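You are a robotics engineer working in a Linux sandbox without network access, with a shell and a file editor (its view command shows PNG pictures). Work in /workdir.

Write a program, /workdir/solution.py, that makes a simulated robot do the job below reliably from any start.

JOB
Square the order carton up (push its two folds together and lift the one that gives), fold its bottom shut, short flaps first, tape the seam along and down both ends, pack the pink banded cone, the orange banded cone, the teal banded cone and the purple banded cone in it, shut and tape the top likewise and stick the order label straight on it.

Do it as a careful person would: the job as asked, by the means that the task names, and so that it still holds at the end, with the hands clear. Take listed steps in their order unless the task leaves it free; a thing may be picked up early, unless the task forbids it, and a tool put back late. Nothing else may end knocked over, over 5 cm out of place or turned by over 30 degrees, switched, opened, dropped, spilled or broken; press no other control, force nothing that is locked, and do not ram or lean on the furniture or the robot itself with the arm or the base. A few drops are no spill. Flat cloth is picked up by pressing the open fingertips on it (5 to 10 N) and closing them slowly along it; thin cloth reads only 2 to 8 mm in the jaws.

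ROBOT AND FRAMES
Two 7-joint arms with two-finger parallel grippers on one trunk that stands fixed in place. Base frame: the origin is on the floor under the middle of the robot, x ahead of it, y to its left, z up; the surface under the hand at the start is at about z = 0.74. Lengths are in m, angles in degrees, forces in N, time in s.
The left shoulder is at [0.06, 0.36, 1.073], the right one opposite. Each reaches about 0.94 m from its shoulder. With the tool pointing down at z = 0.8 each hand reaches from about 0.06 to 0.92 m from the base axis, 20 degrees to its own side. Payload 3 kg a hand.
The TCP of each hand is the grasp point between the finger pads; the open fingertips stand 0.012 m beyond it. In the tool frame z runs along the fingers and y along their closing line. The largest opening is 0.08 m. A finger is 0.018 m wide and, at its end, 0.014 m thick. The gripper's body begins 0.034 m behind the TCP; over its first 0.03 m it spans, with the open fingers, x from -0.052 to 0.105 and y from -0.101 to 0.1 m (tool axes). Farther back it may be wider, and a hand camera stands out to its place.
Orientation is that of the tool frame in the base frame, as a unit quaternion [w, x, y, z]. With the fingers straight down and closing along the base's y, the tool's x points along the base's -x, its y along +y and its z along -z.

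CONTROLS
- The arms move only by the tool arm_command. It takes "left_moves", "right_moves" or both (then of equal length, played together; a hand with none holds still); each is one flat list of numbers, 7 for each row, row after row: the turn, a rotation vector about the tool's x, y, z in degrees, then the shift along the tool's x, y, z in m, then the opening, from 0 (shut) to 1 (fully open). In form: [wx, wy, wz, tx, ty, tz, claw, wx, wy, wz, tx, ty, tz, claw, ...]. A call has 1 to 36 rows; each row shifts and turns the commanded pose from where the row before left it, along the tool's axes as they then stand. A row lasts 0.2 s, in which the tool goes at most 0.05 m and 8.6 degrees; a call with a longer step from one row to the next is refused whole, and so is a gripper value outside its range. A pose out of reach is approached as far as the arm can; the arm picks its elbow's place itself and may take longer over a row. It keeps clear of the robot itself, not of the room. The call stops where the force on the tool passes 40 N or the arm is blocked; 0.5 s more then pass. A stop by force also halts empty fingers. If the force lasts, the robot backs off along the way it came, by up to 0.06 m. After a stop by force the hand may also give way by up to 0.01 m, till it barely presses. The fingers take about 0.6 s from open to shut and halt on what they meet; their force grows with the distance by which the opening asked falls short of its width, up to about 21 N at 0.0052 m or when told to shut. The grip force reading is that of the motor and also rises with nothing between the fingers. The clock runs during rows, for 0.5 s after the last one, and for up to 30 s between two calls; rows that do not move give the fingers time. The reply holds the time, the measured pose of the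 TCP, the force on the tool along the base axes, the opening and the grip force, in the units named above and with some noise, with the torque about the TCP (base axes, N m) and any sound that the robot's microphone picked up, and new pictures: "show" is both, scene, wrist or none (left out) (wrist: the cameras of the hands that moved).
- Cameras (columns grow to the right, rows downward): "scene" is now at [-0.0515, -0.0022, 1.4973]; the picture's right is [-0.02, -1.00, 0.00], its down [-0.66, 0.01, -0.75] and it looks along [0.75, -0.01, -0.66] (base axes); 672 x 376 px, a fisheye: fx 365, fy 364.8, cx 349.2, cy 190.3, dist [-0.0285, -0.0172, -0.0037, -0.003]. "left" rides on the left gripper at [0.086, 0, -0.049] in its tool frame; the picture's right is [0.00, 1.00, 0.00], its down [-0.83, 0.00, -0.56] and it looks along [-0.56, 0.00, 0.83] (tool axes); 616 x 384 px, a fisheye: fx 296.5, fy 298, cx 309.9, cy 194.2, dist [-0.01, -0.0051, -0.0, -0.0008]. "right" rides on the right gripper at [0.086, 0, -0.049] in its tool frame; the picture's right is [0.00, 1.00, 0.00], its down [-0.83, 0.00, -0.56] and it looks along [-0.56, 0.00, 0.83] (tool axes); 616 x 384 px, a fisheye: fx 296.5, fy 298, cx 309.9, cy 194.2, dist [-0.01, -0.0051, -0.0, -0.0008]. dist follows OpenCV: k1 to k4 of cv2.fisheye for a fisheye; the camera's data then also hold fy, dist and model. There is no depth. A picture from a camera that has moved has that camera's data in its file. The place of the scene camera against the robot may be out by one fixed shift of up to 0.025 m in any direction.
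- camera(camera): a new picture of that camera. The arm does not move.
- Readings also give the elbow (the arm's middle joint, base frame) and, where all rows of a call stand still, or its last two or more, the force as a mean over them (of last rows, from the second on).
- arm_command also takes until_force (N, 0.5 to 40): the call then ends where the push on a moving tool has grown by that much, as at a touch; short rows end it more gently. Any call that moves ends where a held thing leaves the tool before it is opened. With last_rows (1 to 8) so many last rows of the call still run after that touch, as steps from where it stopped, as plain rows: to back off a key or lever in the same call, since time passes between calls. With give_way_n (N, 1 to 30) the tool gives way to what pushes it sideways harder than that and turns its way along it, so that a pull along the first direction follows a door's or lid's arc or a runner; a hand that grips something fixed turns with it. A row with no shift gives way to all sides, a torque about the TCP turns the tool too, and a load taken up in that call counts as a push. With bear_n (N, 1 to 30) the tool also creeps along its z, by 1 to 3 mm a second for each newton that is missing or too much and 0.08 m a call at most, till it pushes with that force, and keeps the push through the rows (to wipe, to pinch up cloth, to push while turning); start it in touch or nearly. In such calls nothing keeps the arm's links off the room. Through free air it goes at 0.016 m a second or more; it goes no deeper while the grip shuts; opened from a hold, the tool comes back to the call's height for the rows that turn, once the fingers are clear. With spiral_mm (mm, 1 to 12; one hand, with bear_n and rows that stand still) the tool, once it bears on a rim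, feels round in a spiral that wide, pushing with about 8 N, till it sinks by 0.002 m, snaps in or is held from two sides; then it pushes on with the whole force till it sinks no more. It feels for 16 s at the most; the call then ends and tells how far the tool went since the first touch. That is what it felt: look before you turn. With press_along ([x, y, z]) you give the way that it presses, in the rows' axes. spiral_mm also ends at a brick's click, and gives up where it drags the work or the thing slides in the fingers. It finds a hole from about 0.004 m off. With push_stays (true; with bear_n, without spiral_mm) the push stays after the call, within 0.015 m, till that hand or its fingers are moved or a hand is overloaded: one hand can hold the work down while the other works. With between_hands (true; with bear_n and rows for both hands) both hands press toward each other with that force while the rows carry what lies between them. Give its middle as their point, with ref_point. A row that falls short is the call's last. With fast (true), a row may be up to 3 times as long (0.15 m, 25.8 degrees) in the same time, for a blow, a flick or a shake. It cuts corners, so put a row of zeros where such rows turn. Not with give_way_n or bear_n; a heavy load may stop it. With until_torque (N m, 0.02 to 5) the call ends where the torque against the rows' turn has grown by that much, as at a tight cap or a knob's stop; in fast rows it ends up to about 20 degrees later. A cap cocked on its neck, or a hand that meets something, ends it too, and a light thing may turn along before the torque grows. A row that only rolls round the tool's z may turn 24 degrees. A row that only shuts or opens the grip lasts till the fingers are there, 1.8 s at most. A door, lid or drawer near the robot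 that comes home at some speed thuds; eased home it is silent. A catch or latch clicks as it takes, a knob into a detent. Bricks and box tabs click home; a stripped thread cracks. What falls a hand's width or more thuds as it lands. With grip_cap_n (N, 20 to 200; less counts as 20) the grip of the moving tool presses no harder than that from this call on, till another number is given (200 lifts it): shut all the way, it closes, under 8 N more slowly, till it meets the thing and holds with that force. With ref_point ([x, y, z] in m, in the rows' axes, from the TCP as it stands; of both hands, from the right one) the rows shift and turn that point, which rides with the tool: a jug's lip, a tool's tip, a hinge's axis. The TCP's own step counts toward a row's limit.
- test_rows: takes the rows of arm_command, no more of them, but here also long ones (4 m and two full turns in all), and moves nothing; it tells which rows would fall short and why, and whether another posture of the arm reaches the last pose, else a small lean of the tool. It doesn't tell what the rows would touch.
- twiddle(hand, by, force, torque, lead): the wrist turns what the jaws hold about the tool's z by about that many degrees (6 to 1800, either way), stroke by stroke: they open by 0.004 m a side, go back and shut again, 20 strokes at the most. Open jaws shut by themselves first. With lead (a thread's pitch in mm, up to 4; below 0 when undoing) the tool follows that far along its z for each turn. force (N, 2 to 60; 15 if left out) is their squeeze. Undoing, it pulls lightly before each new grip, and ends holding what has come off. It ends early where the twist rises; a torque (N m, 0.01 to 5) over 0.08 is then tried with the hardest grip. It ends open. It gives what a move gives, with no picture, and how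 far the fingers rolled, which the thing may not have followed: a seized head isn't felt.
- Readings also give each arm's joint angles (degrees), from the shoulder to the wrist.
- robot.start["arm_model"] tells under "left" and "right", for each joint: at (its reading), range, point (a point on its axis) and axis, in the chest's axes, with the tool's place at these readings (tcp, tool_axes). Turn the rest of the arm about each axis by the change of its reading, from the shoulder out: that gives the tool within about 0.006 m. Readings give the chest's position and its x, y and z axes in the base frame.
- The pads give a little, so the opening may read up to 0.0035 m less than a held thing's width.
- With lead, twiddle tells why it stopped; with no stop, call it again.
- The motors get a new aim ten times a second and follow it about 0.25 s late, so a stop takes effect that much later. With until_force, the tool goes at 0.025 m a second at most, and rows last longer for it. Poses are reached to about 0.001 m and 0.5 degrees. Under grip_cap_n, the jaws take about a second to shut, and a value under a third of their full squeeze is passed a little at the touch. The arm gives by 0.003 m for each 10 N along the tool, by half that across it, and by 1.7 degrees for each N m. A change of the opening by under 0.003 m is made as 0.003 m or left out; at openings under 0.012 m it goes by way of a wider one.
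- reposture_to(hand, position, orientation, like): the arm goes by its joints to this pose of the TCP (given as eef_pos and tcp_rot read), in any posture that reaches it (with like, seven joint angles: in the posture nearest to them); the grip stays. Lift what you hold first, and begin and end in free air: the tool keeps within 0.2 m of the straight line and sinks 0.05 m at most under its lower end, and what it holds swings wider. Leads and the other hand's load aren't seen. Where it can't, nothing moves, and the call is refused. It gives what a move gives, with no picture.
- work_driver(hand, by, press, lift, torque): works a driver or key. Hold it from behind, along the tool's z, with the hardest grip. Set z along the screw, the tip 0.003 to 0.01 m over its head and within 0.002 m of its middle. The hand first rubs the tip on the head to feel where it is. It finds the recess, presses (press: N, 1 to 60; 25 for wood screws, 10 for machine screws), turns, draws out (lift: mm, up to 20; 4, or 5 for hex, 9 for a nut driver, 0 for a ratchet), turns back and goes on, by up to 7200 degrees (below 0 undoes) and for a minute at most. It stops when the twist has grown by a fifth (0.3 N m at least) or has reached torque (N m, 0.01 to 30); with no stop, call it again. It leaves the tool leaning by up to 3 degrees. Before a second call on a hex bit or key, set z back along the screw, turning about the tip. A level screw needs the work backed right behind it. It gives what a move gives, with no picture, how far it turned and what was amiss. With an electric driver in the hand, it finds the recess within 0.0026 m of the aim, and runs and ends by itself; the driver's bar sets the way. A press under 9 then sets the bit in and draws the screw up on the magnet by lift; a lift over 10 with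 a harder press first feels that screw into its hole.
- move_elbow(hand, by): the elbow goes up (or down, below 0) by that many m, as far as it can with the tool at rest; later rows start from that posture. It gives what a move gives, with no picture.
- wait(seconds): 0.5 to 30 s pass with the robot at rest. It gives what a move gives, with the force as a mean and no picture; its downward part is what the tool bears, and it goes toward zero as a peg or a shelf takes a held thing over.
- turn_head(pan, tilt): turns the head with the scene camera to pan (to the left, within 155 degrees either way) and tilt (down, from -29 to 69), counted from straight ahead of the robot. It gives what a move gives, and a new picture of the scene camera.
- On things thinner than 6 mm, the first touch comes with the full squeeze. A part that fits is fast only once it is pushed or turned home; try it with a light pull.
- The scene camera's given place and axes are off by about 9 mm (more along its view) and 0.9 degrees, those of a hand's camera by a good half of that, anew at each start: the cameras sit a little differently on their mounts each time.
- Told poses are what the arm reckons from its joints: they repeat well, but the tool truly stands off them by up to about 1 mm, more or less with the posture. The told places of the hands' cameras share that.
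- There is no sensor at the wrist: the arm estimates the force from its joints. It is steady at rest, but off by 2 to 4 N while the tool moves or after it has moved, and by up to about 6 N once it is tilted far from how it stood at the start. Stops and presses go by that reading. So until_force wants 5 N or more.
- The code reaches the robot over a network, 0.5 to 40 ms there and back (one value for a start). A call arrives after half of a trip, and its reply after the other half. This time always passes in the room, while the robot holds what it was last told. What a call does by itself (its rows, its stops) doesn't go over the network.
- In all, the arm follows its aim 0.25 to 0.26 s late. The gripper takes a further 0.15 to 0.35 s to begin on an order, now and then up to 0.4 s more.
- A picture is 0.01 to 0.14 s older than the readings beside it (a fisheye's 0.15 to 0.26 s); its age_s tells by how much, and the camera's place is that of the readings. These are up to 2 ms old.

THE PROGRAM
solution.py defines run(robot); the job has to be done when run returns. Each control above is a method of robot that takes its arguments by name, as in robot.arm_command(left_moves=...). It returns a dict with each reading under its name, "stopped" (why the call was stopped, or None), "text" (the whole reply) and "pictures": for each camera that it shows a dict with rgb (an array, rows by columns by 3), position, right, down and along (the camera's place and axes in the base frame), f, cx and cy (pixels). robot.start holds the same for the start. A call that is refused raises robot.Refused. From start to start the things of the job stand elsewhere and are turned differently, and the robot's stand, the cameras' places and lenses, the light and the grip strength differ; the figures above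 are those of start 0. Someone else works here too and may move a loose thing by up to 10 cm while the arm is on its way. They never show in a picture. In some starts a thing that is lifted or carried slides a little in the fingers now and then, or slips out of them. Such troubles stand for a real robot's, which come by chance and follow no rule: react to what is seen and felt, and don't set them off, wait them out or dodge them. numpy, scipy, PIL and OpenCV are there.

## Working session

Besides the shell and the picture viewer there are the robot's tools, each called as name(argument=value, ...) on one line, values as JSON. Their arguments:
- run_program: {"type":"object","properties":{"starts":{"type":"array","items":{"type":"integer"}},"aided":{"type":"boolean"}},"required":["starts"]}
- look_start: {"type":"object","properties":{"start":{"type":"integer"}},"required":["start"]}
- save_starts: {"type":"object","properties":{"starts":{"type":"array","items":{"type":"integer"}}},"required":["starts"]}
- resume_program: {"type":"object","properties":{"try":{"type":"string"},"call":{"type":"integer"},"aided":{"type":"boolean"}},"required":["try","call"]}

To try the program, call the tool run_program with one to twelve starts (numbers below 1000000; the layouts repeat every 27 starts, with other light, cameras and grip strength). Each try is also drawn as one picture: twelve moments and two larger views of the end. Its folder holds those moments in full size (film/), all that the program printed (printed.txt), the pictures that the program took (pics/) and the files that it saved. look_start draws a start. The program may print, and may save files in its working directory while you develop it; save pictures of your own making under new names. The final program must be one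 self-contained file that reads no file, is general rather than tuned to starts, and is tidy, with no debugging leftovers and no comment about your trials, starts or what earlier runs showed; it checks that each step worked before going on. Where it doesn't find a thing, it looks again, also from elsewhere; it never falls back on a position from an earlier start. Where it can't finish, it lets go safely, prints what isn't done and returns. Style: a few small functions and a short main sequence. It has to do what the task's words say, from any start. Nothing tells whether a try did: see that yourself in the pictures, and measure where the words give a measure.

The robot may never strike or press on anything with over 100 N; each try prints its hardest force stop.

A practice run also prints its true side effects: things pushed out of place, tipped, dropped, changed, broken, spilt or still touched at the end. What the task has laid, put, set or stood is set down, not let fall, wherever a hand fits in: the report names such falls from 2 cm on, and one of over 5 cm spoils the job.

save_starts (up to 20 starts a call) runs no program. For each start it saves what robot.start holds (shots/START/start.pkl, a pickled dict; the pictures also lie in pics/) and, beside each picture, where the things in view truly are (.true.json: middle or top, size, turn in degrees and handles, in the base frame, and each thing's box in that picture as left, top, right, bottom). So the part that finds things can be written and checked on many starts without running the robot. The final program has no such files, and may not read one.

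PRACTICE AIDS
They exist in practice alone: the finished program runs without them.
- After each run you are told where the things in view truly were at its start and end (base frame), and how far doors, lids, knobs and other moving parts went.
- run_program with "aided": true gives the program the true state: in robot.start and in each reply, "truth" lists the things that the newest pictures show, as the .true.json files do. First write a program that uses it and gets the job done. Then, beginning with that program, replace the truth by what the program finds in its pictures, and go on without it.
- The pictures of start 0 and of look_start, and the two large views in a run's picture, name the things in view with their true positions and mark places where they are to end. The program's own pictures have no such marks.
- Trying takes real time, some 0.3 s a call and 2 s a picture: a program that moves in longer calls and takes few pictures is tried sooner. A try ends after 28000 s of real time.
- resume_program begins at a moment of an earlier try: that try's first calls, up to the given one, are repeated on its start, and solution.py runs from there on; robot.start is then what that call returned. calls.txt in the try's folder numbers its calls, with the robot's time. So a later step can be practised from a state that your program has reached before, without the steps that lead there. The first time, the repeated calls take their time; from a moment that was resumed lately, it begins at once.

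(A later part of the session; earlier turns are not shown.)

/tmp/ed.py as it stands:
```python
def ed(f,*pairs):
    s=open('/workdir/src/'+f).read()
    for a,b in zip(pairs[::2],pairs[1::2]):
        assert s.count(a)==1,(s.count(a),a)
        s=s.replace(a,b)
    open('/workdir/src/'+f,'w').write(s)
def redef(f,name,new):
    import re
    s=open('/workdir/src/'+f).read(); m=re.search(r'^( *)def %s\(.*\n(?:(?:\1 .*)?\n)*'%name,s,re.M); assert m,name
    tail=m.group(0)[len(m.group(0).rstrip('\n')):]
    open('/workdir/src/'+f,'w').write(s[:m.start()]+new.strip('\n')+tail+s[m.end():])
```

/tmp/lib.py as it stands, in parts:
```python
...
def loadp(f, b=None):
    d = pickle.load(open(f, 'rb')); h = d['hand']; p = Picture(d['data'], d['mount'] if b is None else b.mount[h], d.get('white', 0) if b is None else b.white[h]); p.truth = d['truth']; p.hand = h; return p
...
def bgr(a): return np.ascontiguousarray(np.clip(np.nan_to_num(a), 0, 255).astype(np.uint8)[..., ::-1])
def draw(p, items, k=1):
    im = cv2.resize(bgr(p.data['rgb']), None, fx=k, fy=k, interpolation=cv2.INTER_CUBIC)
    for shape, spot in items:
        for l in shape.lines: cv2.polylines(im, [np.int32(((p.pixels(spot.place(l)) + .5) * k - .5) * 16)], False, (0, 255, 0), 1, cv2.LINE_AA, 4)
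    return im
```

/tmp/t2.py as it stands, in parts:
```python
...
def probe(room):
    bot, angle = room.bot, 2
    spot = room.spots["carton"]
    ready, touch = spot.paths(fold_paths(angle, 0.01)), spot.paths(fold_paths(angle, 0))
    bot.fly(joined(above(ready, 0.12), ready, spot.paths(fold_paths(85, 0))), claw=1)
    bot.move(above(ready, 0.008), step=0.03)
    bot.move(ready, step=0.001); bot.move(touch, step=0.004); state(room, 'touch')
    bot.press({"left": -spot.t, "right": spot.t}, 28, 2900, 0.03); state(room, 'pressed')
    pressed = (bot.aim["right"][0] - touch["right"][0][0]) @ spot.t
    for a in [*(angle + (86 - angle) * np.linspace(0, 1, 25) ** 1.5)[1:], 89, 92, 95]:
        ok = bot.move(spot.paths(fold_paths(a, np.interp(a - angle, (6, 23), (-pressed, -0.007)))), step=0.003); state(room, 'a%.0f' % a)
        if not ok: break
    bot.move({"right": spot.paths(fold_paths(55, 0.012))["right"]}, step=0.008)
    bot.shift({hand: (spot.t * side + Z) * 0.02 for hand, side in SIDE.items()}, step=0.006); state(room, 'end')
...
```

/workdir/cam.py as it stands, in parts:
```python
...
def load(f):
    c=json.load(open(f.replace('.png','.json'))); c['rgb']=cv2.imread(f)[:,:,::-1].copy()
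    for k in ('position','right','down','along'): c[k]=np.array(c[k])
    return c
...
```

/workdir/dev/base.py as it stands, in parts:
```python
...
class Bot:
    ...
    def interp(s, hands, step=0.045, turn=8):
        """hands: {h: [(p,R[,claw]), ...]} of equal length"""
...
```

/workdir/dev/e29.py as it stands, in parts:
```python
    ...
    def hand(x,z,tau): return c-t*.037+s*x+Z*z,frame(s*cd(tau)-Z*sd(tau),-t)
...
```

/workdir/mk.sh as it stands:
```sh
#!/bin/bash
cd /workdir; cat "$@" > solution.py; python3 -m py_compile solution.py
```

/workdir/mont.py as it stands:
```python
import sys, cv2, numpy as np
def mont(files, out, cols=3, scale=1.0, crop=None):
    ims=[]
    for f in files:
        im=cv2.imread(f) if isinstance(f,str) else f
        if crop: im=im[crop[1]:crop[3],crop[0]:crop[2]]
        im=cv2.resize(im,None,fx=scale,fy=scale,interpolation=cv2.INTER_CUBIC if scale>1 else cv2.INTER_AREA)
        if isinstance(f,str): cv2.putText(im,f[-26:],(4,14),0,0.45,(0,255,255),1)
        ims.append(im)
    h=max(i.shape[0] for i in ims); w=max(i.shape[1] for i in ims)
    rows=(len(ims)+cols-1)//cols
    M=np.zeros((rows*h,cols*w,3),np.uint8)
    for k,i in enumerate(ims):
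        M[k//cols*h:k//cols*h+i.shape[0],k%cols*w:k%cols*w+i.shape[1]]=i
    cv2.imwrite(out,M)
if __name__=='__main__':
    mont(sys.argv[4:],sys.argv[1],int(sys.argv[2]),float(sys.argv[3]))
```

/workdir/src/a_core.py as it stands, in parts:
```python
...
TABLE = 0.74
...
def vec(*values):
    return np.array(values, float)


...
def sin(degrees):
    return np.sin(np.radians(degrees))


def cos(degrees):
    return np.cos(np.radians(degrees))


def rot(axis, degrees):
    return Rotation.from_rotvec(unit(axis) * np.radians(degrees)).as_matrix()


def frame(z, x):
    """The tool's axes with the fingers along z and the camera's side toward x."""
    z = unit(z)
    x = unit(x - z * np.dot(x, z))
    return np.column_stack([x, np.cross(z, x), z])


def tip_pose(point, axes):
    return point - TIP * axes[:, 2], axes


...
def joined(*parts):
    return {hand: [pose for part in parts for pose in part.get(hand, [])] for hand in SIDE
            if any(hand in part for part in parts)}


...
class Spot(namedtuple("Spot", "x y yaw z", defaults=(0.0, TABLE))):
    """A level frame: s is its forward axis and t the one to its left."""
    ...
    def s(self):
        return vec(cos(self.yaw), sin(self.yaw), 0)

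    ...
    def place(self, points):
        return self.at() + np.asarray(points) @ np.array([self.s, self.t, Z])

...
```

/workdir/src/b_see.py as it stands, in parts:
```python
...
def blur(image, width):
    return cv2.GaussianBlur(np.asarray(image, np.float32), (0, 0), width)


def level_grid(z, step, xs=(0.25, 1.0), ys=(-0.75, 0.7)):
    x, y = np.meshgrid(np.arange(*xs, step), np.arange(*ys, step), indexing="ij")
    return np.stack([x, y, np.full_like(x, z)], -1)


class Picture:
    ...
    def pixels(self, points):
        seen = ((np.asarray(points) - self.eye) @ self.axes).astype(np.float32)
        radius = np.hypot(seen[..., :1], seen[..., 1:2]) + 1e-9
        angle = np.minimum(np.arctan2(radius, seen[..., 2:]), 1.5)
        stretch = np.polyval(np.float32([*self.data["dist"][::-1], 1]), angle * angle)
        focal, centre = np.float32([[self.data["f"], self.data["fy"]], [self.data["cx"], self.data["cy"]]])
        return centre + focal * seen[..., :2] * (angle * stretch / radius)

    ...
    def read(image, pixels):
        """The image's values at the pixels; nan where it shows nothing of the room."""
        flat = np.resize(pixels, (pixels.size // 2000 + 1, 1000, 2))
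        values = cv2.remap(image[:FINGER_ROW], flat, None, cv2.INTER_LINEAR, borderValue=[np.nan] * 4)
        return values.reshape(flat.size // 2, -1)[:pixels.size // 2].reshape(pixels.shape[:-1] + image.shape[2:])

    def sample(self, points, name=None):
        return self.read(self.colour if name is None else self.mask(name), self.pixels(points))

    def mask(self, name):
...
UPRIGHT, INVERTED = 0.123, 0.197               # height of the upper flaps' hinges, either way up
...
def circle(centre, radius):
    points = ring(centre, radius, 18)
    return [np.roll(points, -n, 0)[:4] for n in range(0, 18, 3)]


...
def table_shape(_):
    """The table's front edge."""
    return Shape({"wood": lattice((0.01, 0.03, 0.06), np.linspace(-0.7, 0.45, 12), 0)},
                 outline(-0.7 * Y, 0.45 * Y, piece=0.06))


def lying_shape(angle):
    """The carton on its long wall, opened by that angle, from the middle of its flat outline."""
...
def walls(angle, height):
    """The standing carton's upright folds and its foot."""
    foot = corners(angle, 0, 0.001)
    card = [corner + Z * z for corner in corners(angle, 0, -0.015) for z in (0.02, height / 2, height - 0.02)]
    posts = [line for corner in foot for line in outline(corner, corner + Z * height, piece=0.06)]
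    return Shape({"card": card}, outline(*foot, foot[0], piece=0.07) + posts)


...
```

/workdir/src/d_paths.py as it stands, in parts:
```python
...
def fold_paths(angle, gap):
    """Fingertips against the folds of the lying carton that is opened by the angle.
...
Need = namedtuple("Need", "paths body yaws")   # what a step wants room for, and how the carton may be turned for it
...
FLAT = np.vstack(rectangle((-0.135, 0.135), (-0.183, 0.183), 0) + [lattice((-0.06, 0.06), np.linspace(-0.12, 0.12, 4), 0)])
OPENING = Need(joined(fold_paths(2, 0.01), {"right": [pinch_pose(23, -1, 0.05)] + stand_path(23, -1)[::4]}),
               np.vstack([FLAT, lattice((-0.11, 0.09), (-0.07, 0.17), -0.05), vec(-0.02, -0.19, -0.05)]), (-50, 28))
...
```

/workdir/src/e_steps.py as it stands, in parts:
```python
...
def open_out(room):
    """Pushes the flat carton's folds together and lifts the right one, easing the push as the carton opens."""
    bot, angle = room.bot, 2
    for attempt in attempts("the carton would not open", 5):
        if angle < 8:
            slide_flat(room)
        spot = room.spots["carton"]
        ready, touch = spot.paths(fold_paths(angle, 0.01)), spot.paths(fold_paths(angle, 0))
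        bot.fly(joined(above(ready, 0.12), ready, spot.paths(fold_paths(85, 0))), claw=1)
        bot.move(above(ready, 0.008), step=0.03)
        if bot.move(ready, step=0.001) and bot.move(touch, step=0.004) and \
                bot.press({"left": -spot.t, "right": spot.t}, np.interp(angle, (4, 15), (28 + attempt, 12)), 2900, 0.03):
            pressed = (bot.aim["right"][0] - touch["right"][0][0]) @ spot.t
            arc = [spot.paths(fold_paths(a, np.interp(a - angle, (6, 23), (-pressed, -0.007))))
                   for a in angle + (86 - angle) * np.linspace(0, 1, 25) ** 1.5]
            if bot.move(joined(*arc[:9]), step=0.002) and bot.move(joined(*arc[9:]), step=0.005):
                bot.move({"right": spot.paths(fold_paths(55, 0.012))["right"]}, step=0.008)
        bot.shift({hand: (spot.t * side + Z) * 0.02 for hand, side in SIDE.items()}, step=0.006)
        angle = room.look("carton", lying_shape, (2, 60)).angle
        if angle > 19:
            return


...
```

```bash
cd /workdir; cat runs/079*/out.txt
```

```text
touch 191.8,1.5 F-0,-0,-1 T-0.0 | -192.7,8.6 F1,-1,1 T0.0 left =2.0@102,8 back =178.0@-78,11 
pressed 189.8,1.4 F1,27,1 T0.2 | -187.6,7.5 F1,-29,5 T-0.2 left =2.0@107,9 back =178.0@-73,11 
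a3 189.7,1.3 F1,27,1 T0.3 | -187.7,7.7 F1,-28,3 T-0.2 left =2.0@107,9 back =178.0@-73,11 
a4 189.5,1.3 F1,27,1 T0.3 | -187.5,11.2 F1,-27,1 T-0.2 left =2.0@107,10 back =178.0@-73,13 
a6 189.5,1.3 F1,27,0 T0.3 | -187.5,16.0 F1,-27,-0 T-0.3 left =2.0@107,11 back =178.0@-73,16 
a8 189.5,1.3 F1,27,0 T0.3 | -187.2,21.2 F0,-28,0 T-0.2 left =2.0@107,12 back =178.0@-73,20 
a10 189.6,1.2 F-0,24,0 T0.2 | -185.8,28.3 F0,-24,2 T-0.2 left =9.7@107,19 back =170.3@-72,31 
a12 189.6,1.3 F1,22,-3 T0.1 | -184.9,34.1 F0,-22,2 T-0.1 left =12.0@107,22 back =168.0@-71,37 
a15 189.6,1.3 F1,18,0 T0.2 | -183.3,40.3 F-0,-19,2 T-0.0 left =14.4@108,25 back =165.6@-69,43 
a18 189.3,1.4 F1,15,-1 T0.1 | -182.3,46.7 F1,-15,2 T-0.0 left =16.9@110,28 back =163.1@-68,50 
a21 189.5,1.2 F1,12,-2 T-0.1 | -179.7,53.3 F-0,-14,1 T0.0 left =19.7@110,32 back =160.3@-66,56 
a25 189.4,1.3 F0,8,-2 T-0.1 | -177.8,60.0 F0,-10,0 T-0.0 left =22.0@112,35 back =158.0@-64,62 
a28 189.3,1.2 F0,8,-2 T-0.1 | -174.7,67.7 F0,-10,2 T-0.1 left =25.3@113,38 back =154.7@-61,70 
a32 189.9,1.2 F1,9,-2 T-0.1 | -170.3,75.2 F-1,-11,2 T-0.1 left =28.6@116,42 back =151.4@-57,78 
a35 190.0,1.3 F0,10,-2 T-0.0 | -165.1,83.6 F-1,-11,1 T0.0 left =32.3@118,46 back =147.7@-51,86 
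a39 190.1,1.5 F0,10,-2 T-0.0 | -159.6,92.0 F-1,-12,4 T0.0 left =36.3@121,51 back =143.7@-46,94 
a44 190.4,1.4 F0,10,-2 T-0.0 | -153.2,100.0 F-2,-14,6 T0.1 left =40.3@124,55 back =139.7@-40,103 
a48 190.5,1.4 F0,10,-2 T0.0 | -145.6,108.4 F-1,-13,7 T0.0 left =44.6@128,59 back =135.4@-32,111 
a52 190.8,1.4 F-0,10,-2 T-0.0 | -136.9,116.5 F-3,-13,9 T0.1 left =49.2@133,63 back =130.9@-24,119 
a57 190.9,1.4 F-0,11,-2 T0.0 | -127.6,124.0 F-3,-12,10 T0.1 left =53.9@137,67 back =126.1@-14,127 
a61 190.5,1.5 F0,11,-2 T-0.2 | -123.5,127.3 F-1,-11,6 T0.1 left =56.1@139,69 back =123.9@-10,130 
a66 189.9,1.8 F1,9,-2 T-0.2 | -118.9,131.1 F-1,-11,4 T0.0 left =58.0@141,68 back =122.0@-5,133 
a71 191.3,2.7 F-0,11,1 T-0.6 | -114.1,133.7 F-0,-12,3 T0.0 left =60.1@143,70 back =119.9@-1,136 
a76 192.8,3.2 F-1,15,2 T-0.8 | -108.5,136.9 F-1,-17,8 T0.1 left =62.6@146,71 back =117.4@5,139 
a81 194.9,3.9 F-1,20,3 T-1.2 | -102.0,140.2 F-3,-20,10 T0.0 left =65.4@150,73 back =114.6@12,142 
a86 197.4,4.6 F-2,23,4 T-1.4 | -95.0,143.1 F-3,-24,18 T-0.1 left =68.3@153,74 back =111.7@18,145 
a89 198.5,5.3 F-2,26,5 T-1.5 | -90.9,144.5 F-4,-25,19 T-0.0 left =70.0@155,75 back =110.0@23,146 
a92 199.8,5.6 F-3,29,5 T-1.7 | -86.3,146.4 F-6,-28,25 T0.1 left =72.0@157,75 back =108.0@27,148 
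a95 201.6,6.8 F-0,4,3 T-0.3 | -87.0,145.7 F-0,-5,2 T-0.2 left =70.9@158,75 back =109.1@27,147 stopped in row 2 (right hand):
end 219.9,25.2 F1,-3,1 T0.1 | -163.9,138.8 F-0,1,-1 T-0.2 left =27.5@124,40 back =152.5@-48,75 
```

```bash
cd /workdir; cat /tmp/ed.py; python3 - <<'EOF'
import sys; sys.path.insert(0,'/tmp')
from ed import *
redef('src/d_paths.py','fold_paths','''def fold_paths(angle, gap):
    """Fingertips against the folds of the lying carton that is opened by the angle.

    The fingers lean so that the left ones push only the lower sheet and the right ones only the upper.
    The left hand gives way as the rising wall meets its palm."""
    def tip(side, t, z, lean):
        axes = rot(X, lean) @ frame(-Z, Y * side)
        return [tip_pose(vec(0, side * (t + gap), z) + 0.009 * axes[:, 0], axes)]

    palm = max(0, 0.034 - 0.055 * cos(angle) / sin(angle))
    height = 0.15 * sin(angle) + np.interp(angle, (10, 30, 55, 86), (0.002, -0.004, -0.005, -0.011))
    return {"left": tip(1, 0.183 + palm, 0.002 + palm / 2, -6),
            "right": tip(-1, 0.033 + 0.15 * cos(angle) + 0.008 * sin(angle), height, np.interp(angle, (12, 45), (-8, 0)))}
''')
EOF
sed -i 's/\[1:\], 89, 92, 95\]/[1:]]/' /tmp/t2.py; ./mk.sh src/[a-z]_*.py src/dbg.py /tmp/t2.py
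```

```text
def ed(f,*pairs):
    s=open('/workdir/src/'+f).read()
    for a,b in zip(pairs[::2],pairs[1::2]):
        assert s.count(a)==1,(s.count(a),a)
        s=s.replace(a,b)
    open('/workdir/src/'+f,'w').write(s)
def redef(f,name,new):
    import re
    s=open('/workdir/src/'+f).read(); m=re.search(r'^( *)def %s\(.*\n(?:(?:\1 .*)?\n)*'%name,s,re.M); assert m,name
    tail=m.group(0)[len(m.group(0).rstrip('\n')):]
    open('/workdir/src/'+f,'w').write(s[:m.start()]+new.strip('\n')+tail+s[m.end():])Traceback (most recent call last):
  File "<stdin>", line 3, in <module>
  File "/tmp/ed.py", line 9, in redef
    s=open('/workdir/src/'+f).read(); m=re.search(r'^( *)def %s\(.*\n(?:(?:\1 .*)?\n)*'%name,s,re.M); assert m,name
      ~~~~^^^^^^^^^^^^^^^^^^^
FileNotFoundError: [Errno 2] No such file or directory: '/workdir/src/src/d_paths.py'
```

resume_program(try="077_start119", call=98, aided=true)

```text
start 119: the program ran to its end; ended at 219 s after 63 calls; force stops 0; side effects: none; picture: runs/080_start119/film.png
truly, at the start (base frame, m): pink banded cone middle [0.427, -0.252, 0.787], turned 176.0 degrees; order carton inside top [0.495, 0.058, 0.819], turned -60.0 degrees; orange banded cone middle [0.565, -0.37, 0.787], turned -93.0 degrees; teal banded cone middle [0.516, -0.248, 0.787], turned 4.0 degrees; purple banded cone middle [0.46, -0.337, 0.787], turned -170.0 degrees; order label middle [0.713, -0.316, 0.815], turned -71.0 degrees; order carton left bottom flap middle [0.445, 0.064, 0.748], turned to 0.0 degrees (shut 90.0, open 0.0); order carton front bottom flap middle [0.457, 0.036, 0.742], turned to -0.0 degrees (shut 90.0, open 0.0); order carton back bottom flap middle [0.532, -0.094, 0.751], turned to 0.0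 degrees (shut 90.0, open 0.0); order carton left wall middle [0.528, 0.112, 0.748], turned to 2.0 degrees (shut 90.0, open 0.0); order carton back wall middle [0.617, -0.044, 0.751], turned to 178.0 degrees (shut 90.0, open 0.0); order carton right bottom flap middle [0.55, -0.118, 0.744], turned to -0.0 degrees (shut 90.0, open 0.0); order carton left top flap middle [0.61, 0.159, 0.748], turned to 0.0 degrees (shut 90.0, open 0.0); order carton front top flap middle [0.629, 0.135, 0.742], turned to -0.0 degrees (shut 90.0, open 0.0); order carton back top flap middle [0.703, 0.005, 0.751], turned to 0.0 degrees (shut 90.0, open 0.0); red tape gun middle [0.617, 0.289, 0.769], turned 0.0 degrees
truly, at the end (base frame, m): pink banded cone middle [0.625, -0.47, 0.787], turned 177.0 degrees; order carton inside top [0.494, -0.022, 0.818], turned -108.0 degrees; orange banded cone middle [0.445, -0.547, 0.787], turned -92.0 degrees; teal banded cone middle [0.554, -0.569, 0.787], turned 3.0 degrees; purple banded cone middle [0.514, -0.47, 0.787], turned -171.0 degrees; order label middle [0.713, -0.316, 0.815], turned -71.0 degrees; order carton left wall middle [0.558, -0.002, 0.778], turned to 25.6 degrees (shut 90.0, open 0.0); order carton back wall middle [0.505, -0.167, 0.81], turned to 154.4 degrees (shut 90.0, open 0.0); order carton right wall middle [0.493, -0.204, 0.774], turned to 25.6 degrees (shut 90.0, open 0.0); order carton left top flap middle [0.648, -0.031, 0.778], turned to 0.0 degrees (shut 90.0, open 0.0); order carton left bottom flap middle [0.468, 0.027, 0.778], turned to 0.0 degrees (shut 90.0, open 0.0); order carton back top flap middle [0.599, -0.197, 0.81], turned to 0.0 degrees (shut 90.0, open 0.0); order carton right top flap middle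 [0.583, -0.233, 0.774], turned to 0.0 degrees (shut 90.0, open 0.0); order carton back bottom flap middle [0.411, -0.137, 0.81], turned to 0.0 degrees (shut 90.0, open 0.0); order carton right bottom flap middle [0.403, -0.174, 0.774], turned to -0.0 degrees (shut 90.0, open 0.0); order carton front top flap middle [0.64, -0.069, 0.742], turned to 0.4 degrees (shut 90.0, open 0.0)
truly, parts that move: order carton left bottom flap turns from 90 (shut) to 0 (open) degrees: 0 at the start, 0 to 0 on the way, 0 at the end; order carton front bottom flap turns from 90 (shut) to 0 (open) degrees: -0 at the start, -0 to 0.1 on the way, 0.1 at the end; order carton back bottom flap turns from 90 (shut) to 0 (open) degrees: 0 at the start, 0 to 0 on the way, 0 at the end; order carton left wall turns from 90 (shut) to 0 (open) degrees: 2 at the start, 2 to 68.3 on the way, 25.6 at the end; order carton back wall turns from 90 (shut) to 0 (open) degrees: 178 at the start, 111.8 to 178 on the way, 154.4 at the end; order carton right bottom flap turns from 90 (shut) to 0 (open) degrees: -0 at the start, -0 to -0 on the way, -0 at the end; order carton left top flap turns from 90 (shut) to 0 (open) degrees: 0 at the start, 0 to 0 on the way, 0 at the end; order carton front top flap turns from 90 (shut) to 0 (open) degrees: -0 at the start, -0 to 0.4 on the way, 0.4 at the end
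```

```bash
cd /workdir; tail -12 runs/080*/out.txt
```

```text
a39 190.1,1.5 F0,10,-2 T-0.0 | -159.6,92.0 F-1,-12,4 T0.0 left =36.3@121,51 back =143.7@-46,94 
a44 190.4,1.4 F0,10,-2 T-0.0 | -153.0,100.2 F-3,-14,5 T0.1 left =40.4@124,55 back =139.6@-40,103 
a48 190.6,1.4 F0,11,-2 T-0.0 | -145.7,108.2 F-1,-13,7 T0.0 left =44.6@128,59 back =135.4@-32,111 
a52 190.8,1.5 F0,11,-2 T-0.0 | -136.9,116.3 F-2,-13,9 T0.1 left =49.1@133,63 back =130.9@-24,119 
a57 190.9,1.5 F0,11,-2 T-0.0 | -128.0,123.7 F-3,-13,10 T0.1 left =53.7@137,67 back =126.3@-14,127 
a61 190.4,1.5 F2,10,-2 T-0.2 | -123.6,127.3 F-1,-11,6 T0.1 left =56.1@139,69 back =123.9@-10,130 
a66 190.1,1.5 F2,10,-2 T-0.3 | -119.3,130.7 F-1,-11,4 T0.1 left =57.8@141,68 back =122.2@-6,132 
a71 190.8,2.5 F-0,11,0 T-0.5 | -114.2,133.9 F-0,-12,3 T-0.0 left =60.1@143,70 back =119.9@-1,136 
a76 192.9,3.3 F-1,15,1 T-0.8 | -108.1,137.1 F-2,-17,8 T0.1 left =62.8@147,71 back =117.2@6,139 
a81 194.8,4.0 F-1,20,1 T-1.1 | -101.8,140.2 F-2,-21,11 T0.0 left =65.6@149,73 back =114.5@12,142 
a86 196.8,4.8 F-2,24,3 T-1.5 | -95.2,142.9 F-4,-24,17 T-0.0 left =68.3@152,74 back =111.8@18,145 
end 204.9,21.5 F-0,-2,-0 T0.1 | -167.3,138.6 F-1,-0,-0 T-0.1 left =25.6@107,38 back =154.4@-66,70 
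```

```bash
cd /workdir; python3 - <<'EOF'
import sys; sys.path.insert(0,'/tmp')
from ed import *
redef('d_paths.py','fold_paths','''def fold_paths(angle, gap):
    """Fingertips against the folds of the lying carton that is opened by the angle.

    The fingers lean so that the left ones push only the lower sheet and the right ones only the upper.
    The left hand gives way as the rising wall meets its palm."""
    def tip(side, t, z, lean):
        axes = rot(X, lean) @ frame(-Z, Y * side)
        return [tip_pose(vec(0, side * (t + gap), z) + 0.009 * axes[:, 0], axes)]

    palm = max(0, 0.034 - 0.055 * cos(angle) / sin(angle))
    height = 0.15 * sin(angle) + np.interp(angle, (10, 30, 55, 86), (0.002, -0.004, -0.005, -0.011))
    return {"left": tip(1, 0.183 + palm, 0.002 + palm / 2, -6),
            "right": tip(-1, 0.033 + 0.15 * cos(angle) + 0.008 * sin(angle), height, np.interp(angle, (12, 45), (-8, 0)))}
''')
EOF
./mk.sh src/[a-z]_*.py src/dbg.py /tmp/t2.py; grep -c "gives way as" solution.py
```

```text
1
```

resume_program(try="077_start119", call=98, aided=true)

```text
start 119: the program ran to its end; ended at 222 s after 63 calls; force stops 0; side effects: none; picture: runs/081_start119/film.png
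truly, at the start (base frame, m): pink banded cone middle [0.427, -0.252, 0.787], turned 176.0 degrees; order carton inside top [0.495, 0.058, 0.819], turned -60.0 degrees; orange banded cone middle [0.565, -0.37, 0.787], turned -93.0 degrees; teal banded cone middle [0.516, -0.248, 0.787], turned 4.0 degrees; purple banded cone middle [0.46, -0.337, 0.787], turned -170.0 degrees; order label middle [0.713, -0.316, 0.815], turned -71.0 degrees; order carton left bottom flap middle [0.445, 0.064, 0.748], turned to 0.0 degrees (shut 90.0, open 0.0); order carton front bottom flap middle [0.457, 0.036, 0.742], turned to -0.0 degrees (shut 90.0, open 0.0); order carton back bottom flap middle [0.532, -0.094, 0.751], turned to 0.0 degrees (shut 90.0, open 0.0); order carton left wall middle [0.528, 0.112, 0.748], turned to 2.0 degrees (shut 90.0, open 0.0); order carton back wall middle [0.617, -0.044, 0.751], turned to 178.0 degrees (shut 90.0, open 0.0); order carton right bottom flap middle [0.55, -0.118, 0.744], turned to -0.0 degrees (shut 90.0, open 0.0); order carton left top flap middle [0.61, 0.159, 0.748], turned to 0.0 degrees (shut 90.0, open 0.0); order carton front top flap middle [0.629, 0.135, 0.742], turned to -0.0 degrees (shut 90.0, open 0.0); order carton back top flap middle [0.703, 0.005, 0.751], turned to 0.0 degrees (shut 90.0, open 0.0); red tape gun middle [0.617, 0.289, 0.769], turned 0.0 degrees
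truly, at the end (base frame, m): pink banded cone middle [0.625, -0.47, 0.787], turned 177.0 degrees; order carton inside top [0.506, 0.015, 0.818], turned -108.0 degrees; orange banded cone middle [0.445, -0.547, 0.787], turned -92.0 degrees; teal banded cone middle [0.554, -0.569, 0.787], turned 3.0 degrees; purple banded cone middle [0.514, -0.47, 0.787], turned -171.0 degrees; order label middle [0.713, -0.316, 0.815], turned -71.0 degrees; order carton left wall middle [0.57, 0.037, 0.783], turned to 30.2 degrees (shut 90.0, open 0.0); order carton left top flap middle [0.661, 0.008, 0.783], turned to 0.0 degrees (shut 90.0, open 0.0); order carton left bottom flap middle [0.48, 0.066, 0.783], turned to 0.0 degrees (shut 90.0, open 0.0); order carton right wall middle [0.505, -0.165, 0.78], turned to 30.2 degrees (shut 90.0, open 0.0); order carton back wall middle [0.518, -0.125, 0.821], turned to 149.8 degrees (shut 90.0, open 0.0); order carton front top flap middle [0.652, -0.032, 0.742], turned to 0.3 degrees (shut 90.0, open 0.0); order carton front bottom flap middle [0.464, 0.028, 0.742], turned to 0.2 degrees (shut 90.0, open 0.0); red tape gun middle [0.617, 0.289, 0.769], turned 0.0 degrees; order carton right top flap middle [0.595, -0.194, 0.78], turned to 0.2 degrees (shut 90.0, open 0.0); order carton right bottom flap middle [0.415, -0.135, 0.78], turned to -0.0 degrees (shut 90.0, open 0.0)
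truly, parts that move: order carton left bottom flap turns from 90 (shut) to 0 (open) degrees: 0 at the start, 0 to 0 on the way, 0 at the end; order carton front bottom flap turns from 90 (shut) to 0 (open) degrees: -0 at the start, -0 to 0.2 on the way, 0.2 at the end; order carton back bottom flap turns from 90 (shut) to 0 (open) degrees: 0 at the start, 0 to 0 on the way, 0 at the end; order carton left wall turns from 90 (shut) to 0 (open) degrees: 2 at the start, 2 to 79.7 on the way, 30.2 at the end; order carton back wall turns from 90 (shut) to 0 (open) degrees: 178 at the start, 100.3 to 178 on the way, 149.8 at the end; order carton right bottom flap turns from 90 (shut) to 0 (open) degrees: -0 at the start, -0 to -0 on the way, -0 at the end; order carton left top flap turns from 90 (shut) to 0 (open) degrees: 0 at the start, 0 to 0 on the way, 0 at the end; order carton front top flap turns from 90 (shut) to 0 (open) degrees: -0 at the start, -0 to 0.3 on the way, 0.3 at the end
```

```bash
cd /workdir; tail -10 runs/081*/out.txt
```

```text
a48 190.3,1.3 F-0,8,-3 T0.2 | -145.8,108.0 F-2,-12,6 T-0.0 left =45.0@128,61 back =135.0@-32,112 
a52 190.5,1.4 F-0,9,-3 T0.1 | -136.8,116.1 F-1,-13,9 T0.1 left =49.6@132,65 back =130.4@-24,120 
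a57 190.6,1.4 F-0,9,-3 T0.1 | -127.4,123.8 F-2,-12,9 T0.1 left =54.4@138,69 back =125.7@-13,128 
a61 192.7,3.2 F0,7,-2 T-0.1 | -117.9,129.6 F-2,-14,12 T0.1 left =57.7@143,70 back =122.3@-4,133 
a66 196.5,7.9 F1,4,-0 T-0.2 | -106.9,133.6 F0,-12,9 T0.1 left =60.1@150,70 back =120.0@7,135 
a71 202.0,11.8 F1,7,3 T-0.7 | -95.8,138.2 F-1,-14,11 T0.1 left =63.6@158,72 back =116.4@17,140 
a76 208.2,14.2 F-0,6,2 T-0.5 | -83.8,143.1 F-2,-15,15 T0.1 left =68.6@164,74 back =111.4@30,145 
a81 215.3,16.1 F1,10,1 T-0.7 | -69.7,147.8 F-4,-17,22 T0.2 left =74.2@171,76 back =105.9@44,150 
a86 222.3,17.4 F2,12,0 T-0.6 | -55.7,150.8 F-6,-17,29 T0.2 left =79.7@178,78 back =100.3@58,153 
end 235.9,36.9 F-1,-1,-1 T0.2 | -167.0,138.7 F-0,-0,-1 T-0.0 left =30.2@148,43 back =149.8@-22,81 
```

```bash
cd /workdir; python3 - <<'EOF'
import sys; sys.path.insert(0,'/tmp')
from ed import *
ed('d_paths.py','(0.002, -0.004, -0.005, -0.011)','(0.002, -0.004, -0.005, -0.007)',
 'OPENING = Need(joined(fold_paths(2, 0.01), {"right"','OPENING = Need(joined(fold_paths(2, 0.01), fold_paths(86, 0), {"right"')
ed('e_steps.py','(28 + attempt, 12)','(28 + 2 * attempt, 12)')
EOF
ls runs | tail -14; cat /tmp/lg.sh /tmp/ev.sh; bash /tmp/lg.sh 076_start118 stand 14 | cut -c1-260; echo; bash /tmp/lg.sh 076_start131 stand 14 | cut -c1-260
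```

```text
075_start104
076_start115
076_start118
076_start119
076_start120
076_start123
076_start126
076_start130
076_start131
077_start119
078_start119
079_start119
080_start119
081_start119
#!/bin/bash
# lg.sh run [from-step] [lines]
f=$(ls -d /workdir/runs/$1*|head -1)/log.txt; sed -n "/===== ${2:-}/,\$p" $f | sed -E 's/^\[([0-9]+) [0-9]+\]/\1/; s/ a0 / /g; s/ o80//g; s/e-?[01],-?[01],-?[01] //g; s/ guess [^ ]+//; s/stopped in //; s/ +$//; s/^([0-9]+) [a-z_]+\/(fold_|run_t|take_|put_|pick_|transp)/\1 \2/' | cut -c1-170 | head -${3:-80}
#!/bin/bash
# ev.sh run [from]: only the events
/tmp/lg.sh $1 "${2:-}" 2000 | grep -E "=====|AGAIN|STOP|!q|REFUSED|swing|SHORT|MOVED.*(label|gun)|Failed|Error|slip|${3:-zzz}" | grep -vE "put_cone.*changed by|stand_up.*changed by" | cut -c1-${W:-150}
===== stand after call 140
  plan stand_up 448,10,16.7 cost 1.38 here 71.49
  plan stand_up 485,62,-16.4 cost 0.25 here 5.27
  SHORT stand_up/fly right  row 10 (row 10: the arm would meet the other arm; short by 0.042 m and 0.0 degrees)
  SHORT stand_up/fly right  row 1 (row 1: the arm would meet the other arm; short by 0.043 m and 0.0 degrees)
144 stand_up/fly | r 347,163,956 e17,-30,25 F-2,-1,0 o48 !q42,50,48,82,-64,116,52
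144 stand_up/fly | r 347,163,956 e17,-30,25 F-2,-1,0 o48 !q42,50,48,82,-64,116,52
  SHORT stand_up right  row 1 (row 1: the arm would meet the other arm; short by 0.043 m and 0.0 degrees)
146 stand_up | r 354,158,813 F-2,0,0 o48
146 stand_up | r 354,158,813 F-2,0,0 o48
147 stand_up | r 353,158,813 F-2,0,0 o0
  SHORT stand_up right  row 4 (row 4: the arm would meet the other arm; short by 0.025 m and 0.0 degrees)
  SHORT stand_up right  row 1 (row 1: the arm would meet the other arm; short by 0.035 m and 0.0 degrees)
149 stand_up | r 330,192,860 e0,-1,-70 F-2,-1,0 o48 !q49,62,44,73,-67,113,55

===== stand after call 118
  plan stand_up 426,-60,10.0 cost 0.47 here 17.07
  plan stand_up 502,24,-16.3 cost 0.31 here 0.67
122 stand_up | r 371,98,820 F1,3,-1 o48
123 stand_up | r 370,98,820 a1 F2,3,2 o11
124 stand_up | r 339,126,938 F0,3,0 o48
  fit stand_up/look [17, 18] card 493,59,-22.7 a27 c0.99 s0.58 true 495,65,68.3 btf=-2 bw=154 lw=26 rw=26
AGAIN the opened carton could not be taken
136 stand_up | r 380,91,819 F-1,4,1 o48
137 stand_up | r 380,91,820 a1 F0,3,3 o10
138 stand_up | r 349,119,937 F1,2,0 o48
  fit stand_up/look [19, 20] card 494,60,-22.2 a27 c1.00 s0.58 true 496,65,68.3 btf=-2 bw=155 lw=25 rw=25
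AGAIN the opened carton could not be taken
150 stand_up | r 381,91,821 F0,3,-1 o48
```

```bash
cd /workdir; bash /tmp/lg.sh 076_start115 square 8 | cut -c1-200; cat /tmp/show.py; cat /tmp/lib.py; bash /tmp/lg.sh 076_start126 find 30 | cut -c1-200
```

```text
===== square after call 198
  fit square_up/look [31, 32] card 629,9,78.0 a24 c0.41 s0.44 true 622,10,78.5 bbf=-7 bw=161 lw=19 rw=19
  fit square_up/look [31, 32, 33, 34] card 622,8,78.4 a20 c0.43 s0.45 true 622,10,78.5 bbf=-7 bw=161 lw=19 rw=19
  fit square_up/look [31, 32, 33, 34, 35, 36] card 627,4,78.7 a23 c0.44 s0.42 true 622,10,78.5 bbf=-7 bw=161 lw=19 rw=19
Traceback (most recent call last):
  File "solution.py", line 1465, in dev_run
    try: fn(room)
         ~~^^^^^^
# usage: show.py run fitnumber [scale]  -> v/a.png
exec(open('/tmp/lib.py').read())
run=glob.glob('runs/%s*'%sys.argv[1])[0]; k=float(os.environ.get('K',1.3)); ims=[]
for n in sys.argv[2:]:
    f='%s/f%03d.pkl'%(run,int(n)); F=pickle.load(open(f,'rb')) if os.path.exists(f) else dict(pics=[int(n)],lines=[])
    for m in F['pics'][-2:]:
        p=loadp(glob.glob('%s/p%03d_*'%(run,m))[0]); im=cv2.resize(bgr(p.data['rgb']),None,fx=k,fy=k,interpolation=cv2.INTER_CUBIC)
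        for l in F['lines']: cv2.polylines(im,[np.int32(((p.pixels(l)+.5)*k-.5)*16)],False,(0,255,0),1,cv2.LINE_AA,4)
        ims.append(im[:int(320*k)])
if len(ims)%2 and len(ims)>1: ims.append(0*ims[0])
cv2.imwrite('v/a.png',np.vstack([np.hstack(ims[i:i+2]) for i in range(0,len(ims),2)]))
import pickle, glob, sys, time, os
os.chdir('/workdir'); sys.path.append('/workdir')
for f in sorted(glob.glob('/workdir/src/[a-z]_*.py')): exec(compile(open(f).read(), f, 'exec'))
np.set_printoptions(precision=4, suppress=True, linewidth=200)
from mont import mont

def loadp(f, b=None):
    d = pickle.load(open(f, 'rb')); h = d['hand']; p = Picture(d['data'], d['mount'] if b is None else b.mount[h], d.get('white', 0) if b is None else b.white[h]); p.truth = d['truth']; p.hand = h; return p
class Fake:
    def __init__(s): s.mount = {h: np.zeros(6) for h in SIDE}; s.white = {}
def bgr(a): return np.ascontiguousarray(np.clip(np.nan_to_num(a), 0, 255).astype(np.uint8)[..., ::-1])
def draw(p, items, k=1):
    im = cv2.resize(bgr(p.data['rgb']), None, fx=k, fy=k, interpolation=cv2.INTER_CUBIC)
    for shape, spot in items:
        for l in shape.lines: cv2.polylines(im, [np.int32(((p.pixels(spot.place(l)) + .5) * k - .5) * 16)], False, (0, 255, 0), 1, cv2.LINE_AA, 4)
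    return im
===== find after call 0
  fit find_all [] wood 595,0,0.0 c0.81 s0.21
  fit find_all [] white wood 746,238,-2.5 c0.98 s0.75
  fit find_all [] red 623,431,3.3 c0.96 s0.66
  fit find_all [] white slate 599,-57,4.8 c1.00 s0.76
  fit find_all [] card 453,193,-3.3 c0.87 s0.57
  fit find_all [] pink 456,-83,0.0 c0.67 s0.67
  fit find_all [] orange 584,-241,0.0 c0.70 s0.61
  fit find_all [] teal 364,-30,0.0 c0.75 s0.62
  fit find_all [] purple 370,-170,0.0 c0.60 s0.54
  fit find_all [] wood 592,0,0.0 c0.85 s0.23
  fit find_all [] wood 596,0,0.0 c0.78 s0.22
Traceback (most recent call last):
  File "solution.py", line 1465, in dev_run
    try: fn(room)
         ~~^^^^^^
  File "solution.py", line 634, in find_all
    raise Failed("not found: " + ", ".join(set(SEARCH) - set(self.spots)))
<run_path>.Failed: not found: edge
```

```bash
cd /workdir; cat > /tmp/m1.py <<'EOF'
exec(open('/tmp/lib.py').read())
ims=[]
for n in (31,32):
    p=loadp(glob.glob('runs/076_start115/p%03d_*'%n)[0]); im=bgr(p.data['rgb']); F=pickle.load(open('runs/076_start115/f034.pkl','rb'))
    for q in p.pixels(Spot(*F['fit'][0]).place(walls(F['fit'][1],INVERTED).patches['card'])): cv2.circle(im,tuple(int(v) for v in q),2,(0,255,0),-1)
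    ims.append(np.vstack([im[:300],bgr(np.dstack([p.mask('card')*255]*3))[:300]]))
cv2.imwrite('v/a.png',np.hstack(ims))
EOF
python3 /tmp/m1.py
```

```text
(no output)
```

View /workdir/v/a.png

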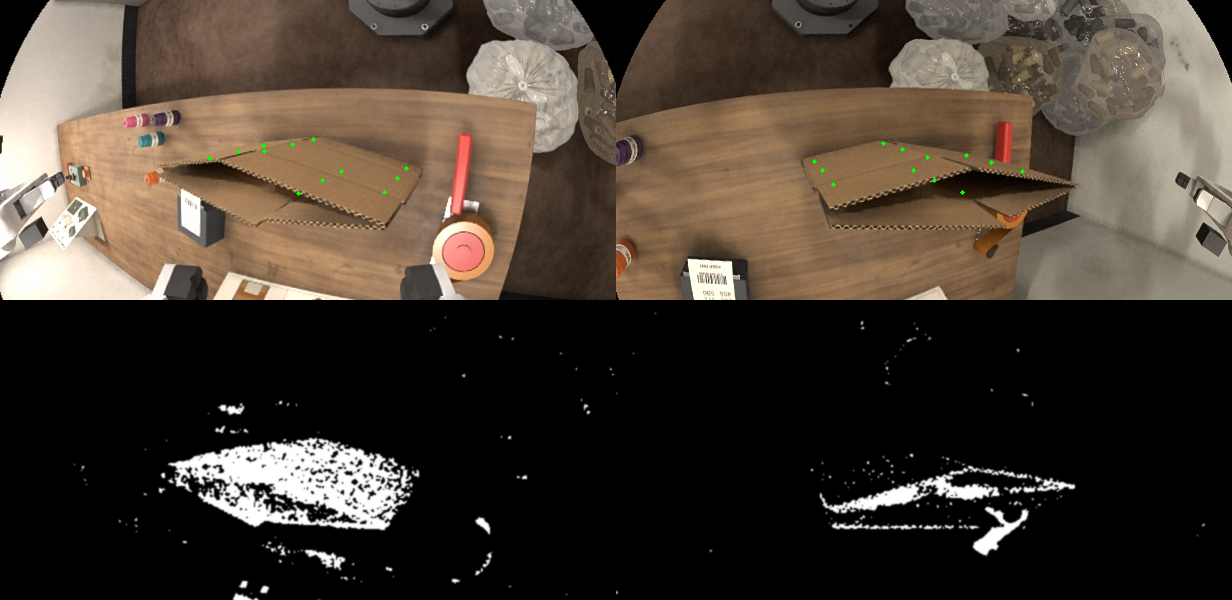

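```bash
cd /workdir; cat > /tmp/m2.py <<'EOF'
exec(open('/tmp/lib.py').read())
runs=sorted(glob.glob('runs/07[0-6]_*'))+sorted(glob.glob('runs/06[0-9]_*'))
seen=set()
def hd(c):
    r,g,b=np.moveaxis(c,-1,0); return np.degrees(np.arctan2(b-g,r-g)), np.hypot(r-g,b-g)
for run in runs:
    st=run.split('start')[1]
    if st in seen: continue
    out=[]
    for key in ('slide_flat','square_up','fold_short','bring'):
        ps=sorted(glob.glob(run+'/p*_%s.look_*.pkl'%key))[:2]
        if len(ps)<2: continue
        f=run+'/f%s.pkl'%os.path.basename(ps[1])[1:4]
        if not os.path.exists(f): continue
        F=pickle.load(open(f,'rb')); spot=Spot(*F['fit'][0]); a=F['fit'][1]
        pts=lying_shape(2).patches['card'] if key=='slide_flat' else walls(a if key=='square_up' else 90,INVERTED).patches['card']
        for q in ps:
            p=loadp(q); p.colour=blur(p.colour,1.5); h,d=hd(p.sample(spot.place(pts)))
            g=level_grid(TABLE,.01,(.5,.8),(-.7,.5)); wh,wd=hd(p.sample(g))
            out.append('%s %.0f/%.2f(%.0f/%.2f)'%(key[:2]+p.hand[0],np.nanmedian(h),np.nanmedian(d),np.nanmedian(wh),np.nanmedian(wd)))
    if out: seen.add(st); print(st.rjust(4),' '.join(out[:6]))
EOF
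python3 /tmp/m2.py
```

```text
 101 sll -60/0.39(-51/0.33) slr -58/0.41(-51/0.34)
 102 sll -61/0.39(-52/0.32) slr -58/0.40(-51/0.34) sql -56/0.41(-52/0.34) sqr -54/0.39(-50/0.33) brl -59/0.46(-53/0.36) brr -57/0.40(-51/0.35)
 103 sll -61/0.39(-52/0.32) slr -59/0.40(-51/0.34)
 104 sll -60/0.41(-51/0.32) slr -57/0.42(-50/0.34) sql -57/0.42(-52/0.34) sqr -56/0.41(-50/0.33) brl -58/0.46(-52/0.34) brr -56/0.42(-51/0.35)
 105 sll -60/0.38(-52/0.32) slr -59/0.39(-50/0.33) sql -57/0.43(-53/0.34) sqr -55/0.41(-50/0.34) brl -60/0.44(-54/0.38) brr -57/0.39(-50/0.34)
 115 sll -59/0.38(-52/0.32) slr -57/0.38(-48/0.34) sql -56/0.40(-51/0.32) sqr -53/0.37(-48/0.33)
 118 sll -60/0.38(-51/0.32) slr -59/0.41(-51/0.34)
 119 sll -58/0.38(-49/0.32) slr -58/0.38(-49/0.32)
 123 sll -58/0.38(-51/0.33) slr -58/0.39(-51/0.34) sql -54/0.44(-51/0.34) sqr -55/0.43(-50/0.33) brl -57/0.47(-52/0.37) brr -57/0.42(-51/0.35)
 130 sll -61/0.37(-52/0.31) slr -60/0.40(-51/0.34) sql -57/0.39(-53/0.33) sqr -56/0.40(-51/0.34) brl -59/0.43(-54/0.36) brr -57/0.40(-52/0.34)
 131 sll -61/0.41(-52/0.33) slr -58/0.41(-49/0.34)
```

```bash
cd /workdir; cat > /tmp/m3.py <<'EOF'
exec(open('/tmp/lib.py').read())
runs=sorted(glob.glob('runs/0[5-7]*_*'))[::-1]
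seen={}; D=[]
rng=np.random.default_rng(0)
for run in runs:
    st=run.split('start')[1]
    for key in ('slide_flat','open_out','square_up','bring','seal'):
        ps=sorted(glob.glob(run+'/p*_%s.look_*.pkl'%key))[:2]
        if len(ps)<2 or (st,key) in seen: continue
        f=run+'/f%s.pkl'%os.path.basename(ps[1])[1:4]
        if not os.path.exists(f): continue
        F=pickle.load(open(f,'rb')); spot=Spot(*F['fit'][0]); a=F['fit'][1]
        if F['fit'][3]<.35: continue
        top=F.get('shape',(0,{}))[1].get('top',INVERTED)
        base=np.array(lying_shape(a).patches['card'] if key in('slide_flat','open_out') else walls(a if key=='square_up' else 90,top).patches['card'])
        w=rng.dirichlet(np.ones(len(base))*.25,400); pts=w@base
        seen[st,key]=1
        for q in ps:
            p=loadp(q); p.colour=blur(p.colour,.8)
            g=level_grid(TABLE,.012,(.52,.72),(-.7,-.3)).reshape(-1,3) if p.hand=='right' else level_grid(TABLE,.012,(.52,.72),(.28,.45)).reshape(-1,3)
            D.append((st,key,p.hand,p.sample(spot.place(pts)),p.sample(g)))
pickle.dump(D,open('/tmp/D.pkl','wb')); print(len(D), len({d[0] for d in D}))
im=np.full((600,1200,3),255,np.uint8)
for st,key,h,c,w in D:
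    for arr,col in ((w,(0,0,255)),(c,(255,0,0) if key in('slide_flat','open_out') else (0,160,0))):
        for r,g,b in arr[np.isfinite(arr).all(1)][::6]:
            cv2.circle(im,(int((r-g)*1200),int((g-b)*900)),0,col,-1); cv2.circle(im,(int(600+(g-2.5)*180),int((g-b)*900)),0,col,-1)
cv2.imwrite('v/a.png',im)
EOF
python3 /tmp/m3.py
```

```text
84 12
```

View /workdir/v/a.png

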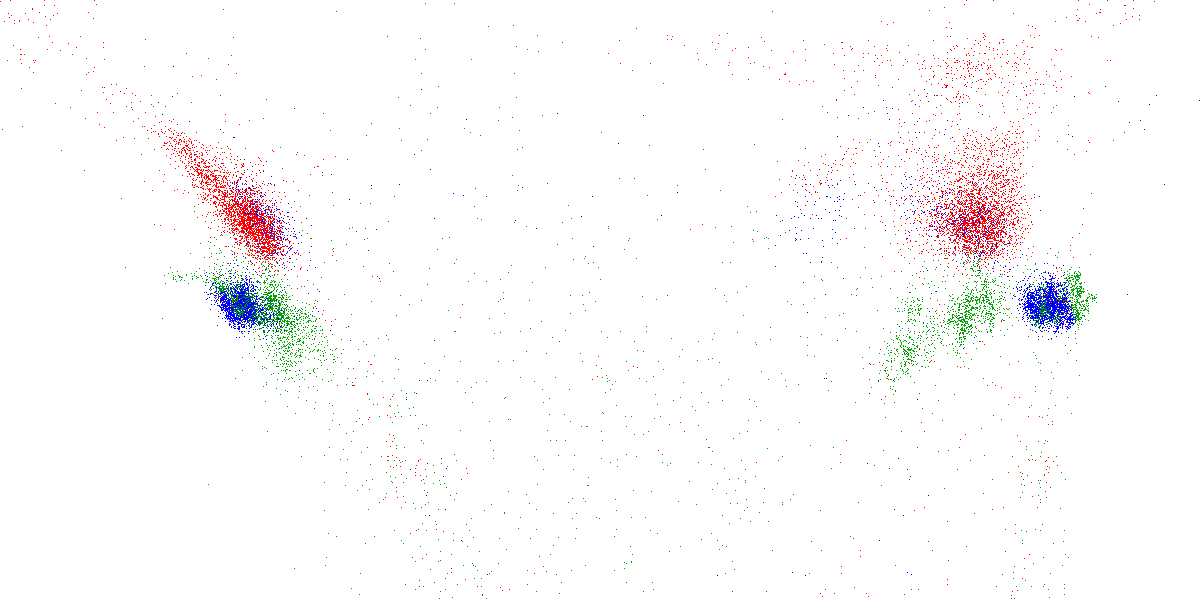

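```bash
cd /workdir; cat > /tmp/m4.py <<'EOF'
import pickle,numpy as np
D=pickle.load(open('/tmp/D.pkl','rb'))
def m(c,mid,w,least):
    c=c[np.isfinite(c).all(1)]; r,g,b=c.T; h=np.degrees(np.arctan2(b-g,r-g)); d=np.hypot(r-g,b-g); return ((abs(h-mid)<w)&(d>least)).mean() if len(c)>30 else np.nan
for par in ((-63,8,.28),(-61,10,.35),(-61,10,.36),(-61,9,.34),(-61,9,.35),(-60,11,.365),(-62,9,.33)):
    fl=[m(c,*par) for st,k,h,c,w in D if k=='slide_flat']; up=[m(c,*par) for st,k,h,c,w in D if k in('square_up','bring','seal')]; wd=[m(w,*par) for st,k,h,c,w in D]
    print(par,'flat',np.nanpercentile(fl,[0,10,50]).round(2),'standing',np.nanpercentile(up,[0,10,50]).round(2),'wood',np.nanpercentile(wd,[50,90,100]).round(2))
EOF
python3 /tmp/m4.py; cat > /tmp/m5.py <<'EOF'
exec(open('/tmp/lib.py').read())
fs=sorted(glob.glob('runs/076_start126/p00[1-6]_*')); ims=[]
for f in fs[:4]:
    p=loadp(f); im=draw(p,[(table_shape(0),Spot(.295,0,0)),(table_shape(0),Spot(.595,0,0))]); ims.append(im[:300])
cv2.imwrite('v/a.png',np.vstack([np.hstack(ims[:2]),np.hstack(ims[2:])]))
EOF
python3 /tmp/m5.py
```

```text
(-63, 8, 0.28) flat [0.05 0.06 0.61] standing [0.11 0.43 0.95] wood [0.02 0.17 0.32]
(-61, 10, 0.35) flat [0.08 0.14 0.63] standing [0.47 0.81 0.99] wood [0.09 0.2  0.31]
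(-61, 10, 0.36) flat [0.08 0.13 0.6 ] standing [0.33 0.69 0.97] wood [0.07 0.18 0.29]
(-61, 9, 0.34) flat [0.06 0.13 0.62] standing [0.5  0.82 1.  ] wood [0.09 0.17 0.32]
(-61, 9, 0.35) flat [0.06 0.12 0.62] standing [0.47 0.8  0.99] wood [0.07 0.17 0.31]
(-60, 11, 0.365) flat [0.1  0.14 0.58] standing [0.32 0.71 0.97] wood [0.06 0.18 0.3 ]
(-62, 9, 0.33) flat [0.06 0.09 0.62] standing [0.46 0.8  1.  ] wood [0.04 0.18 0.33]
```

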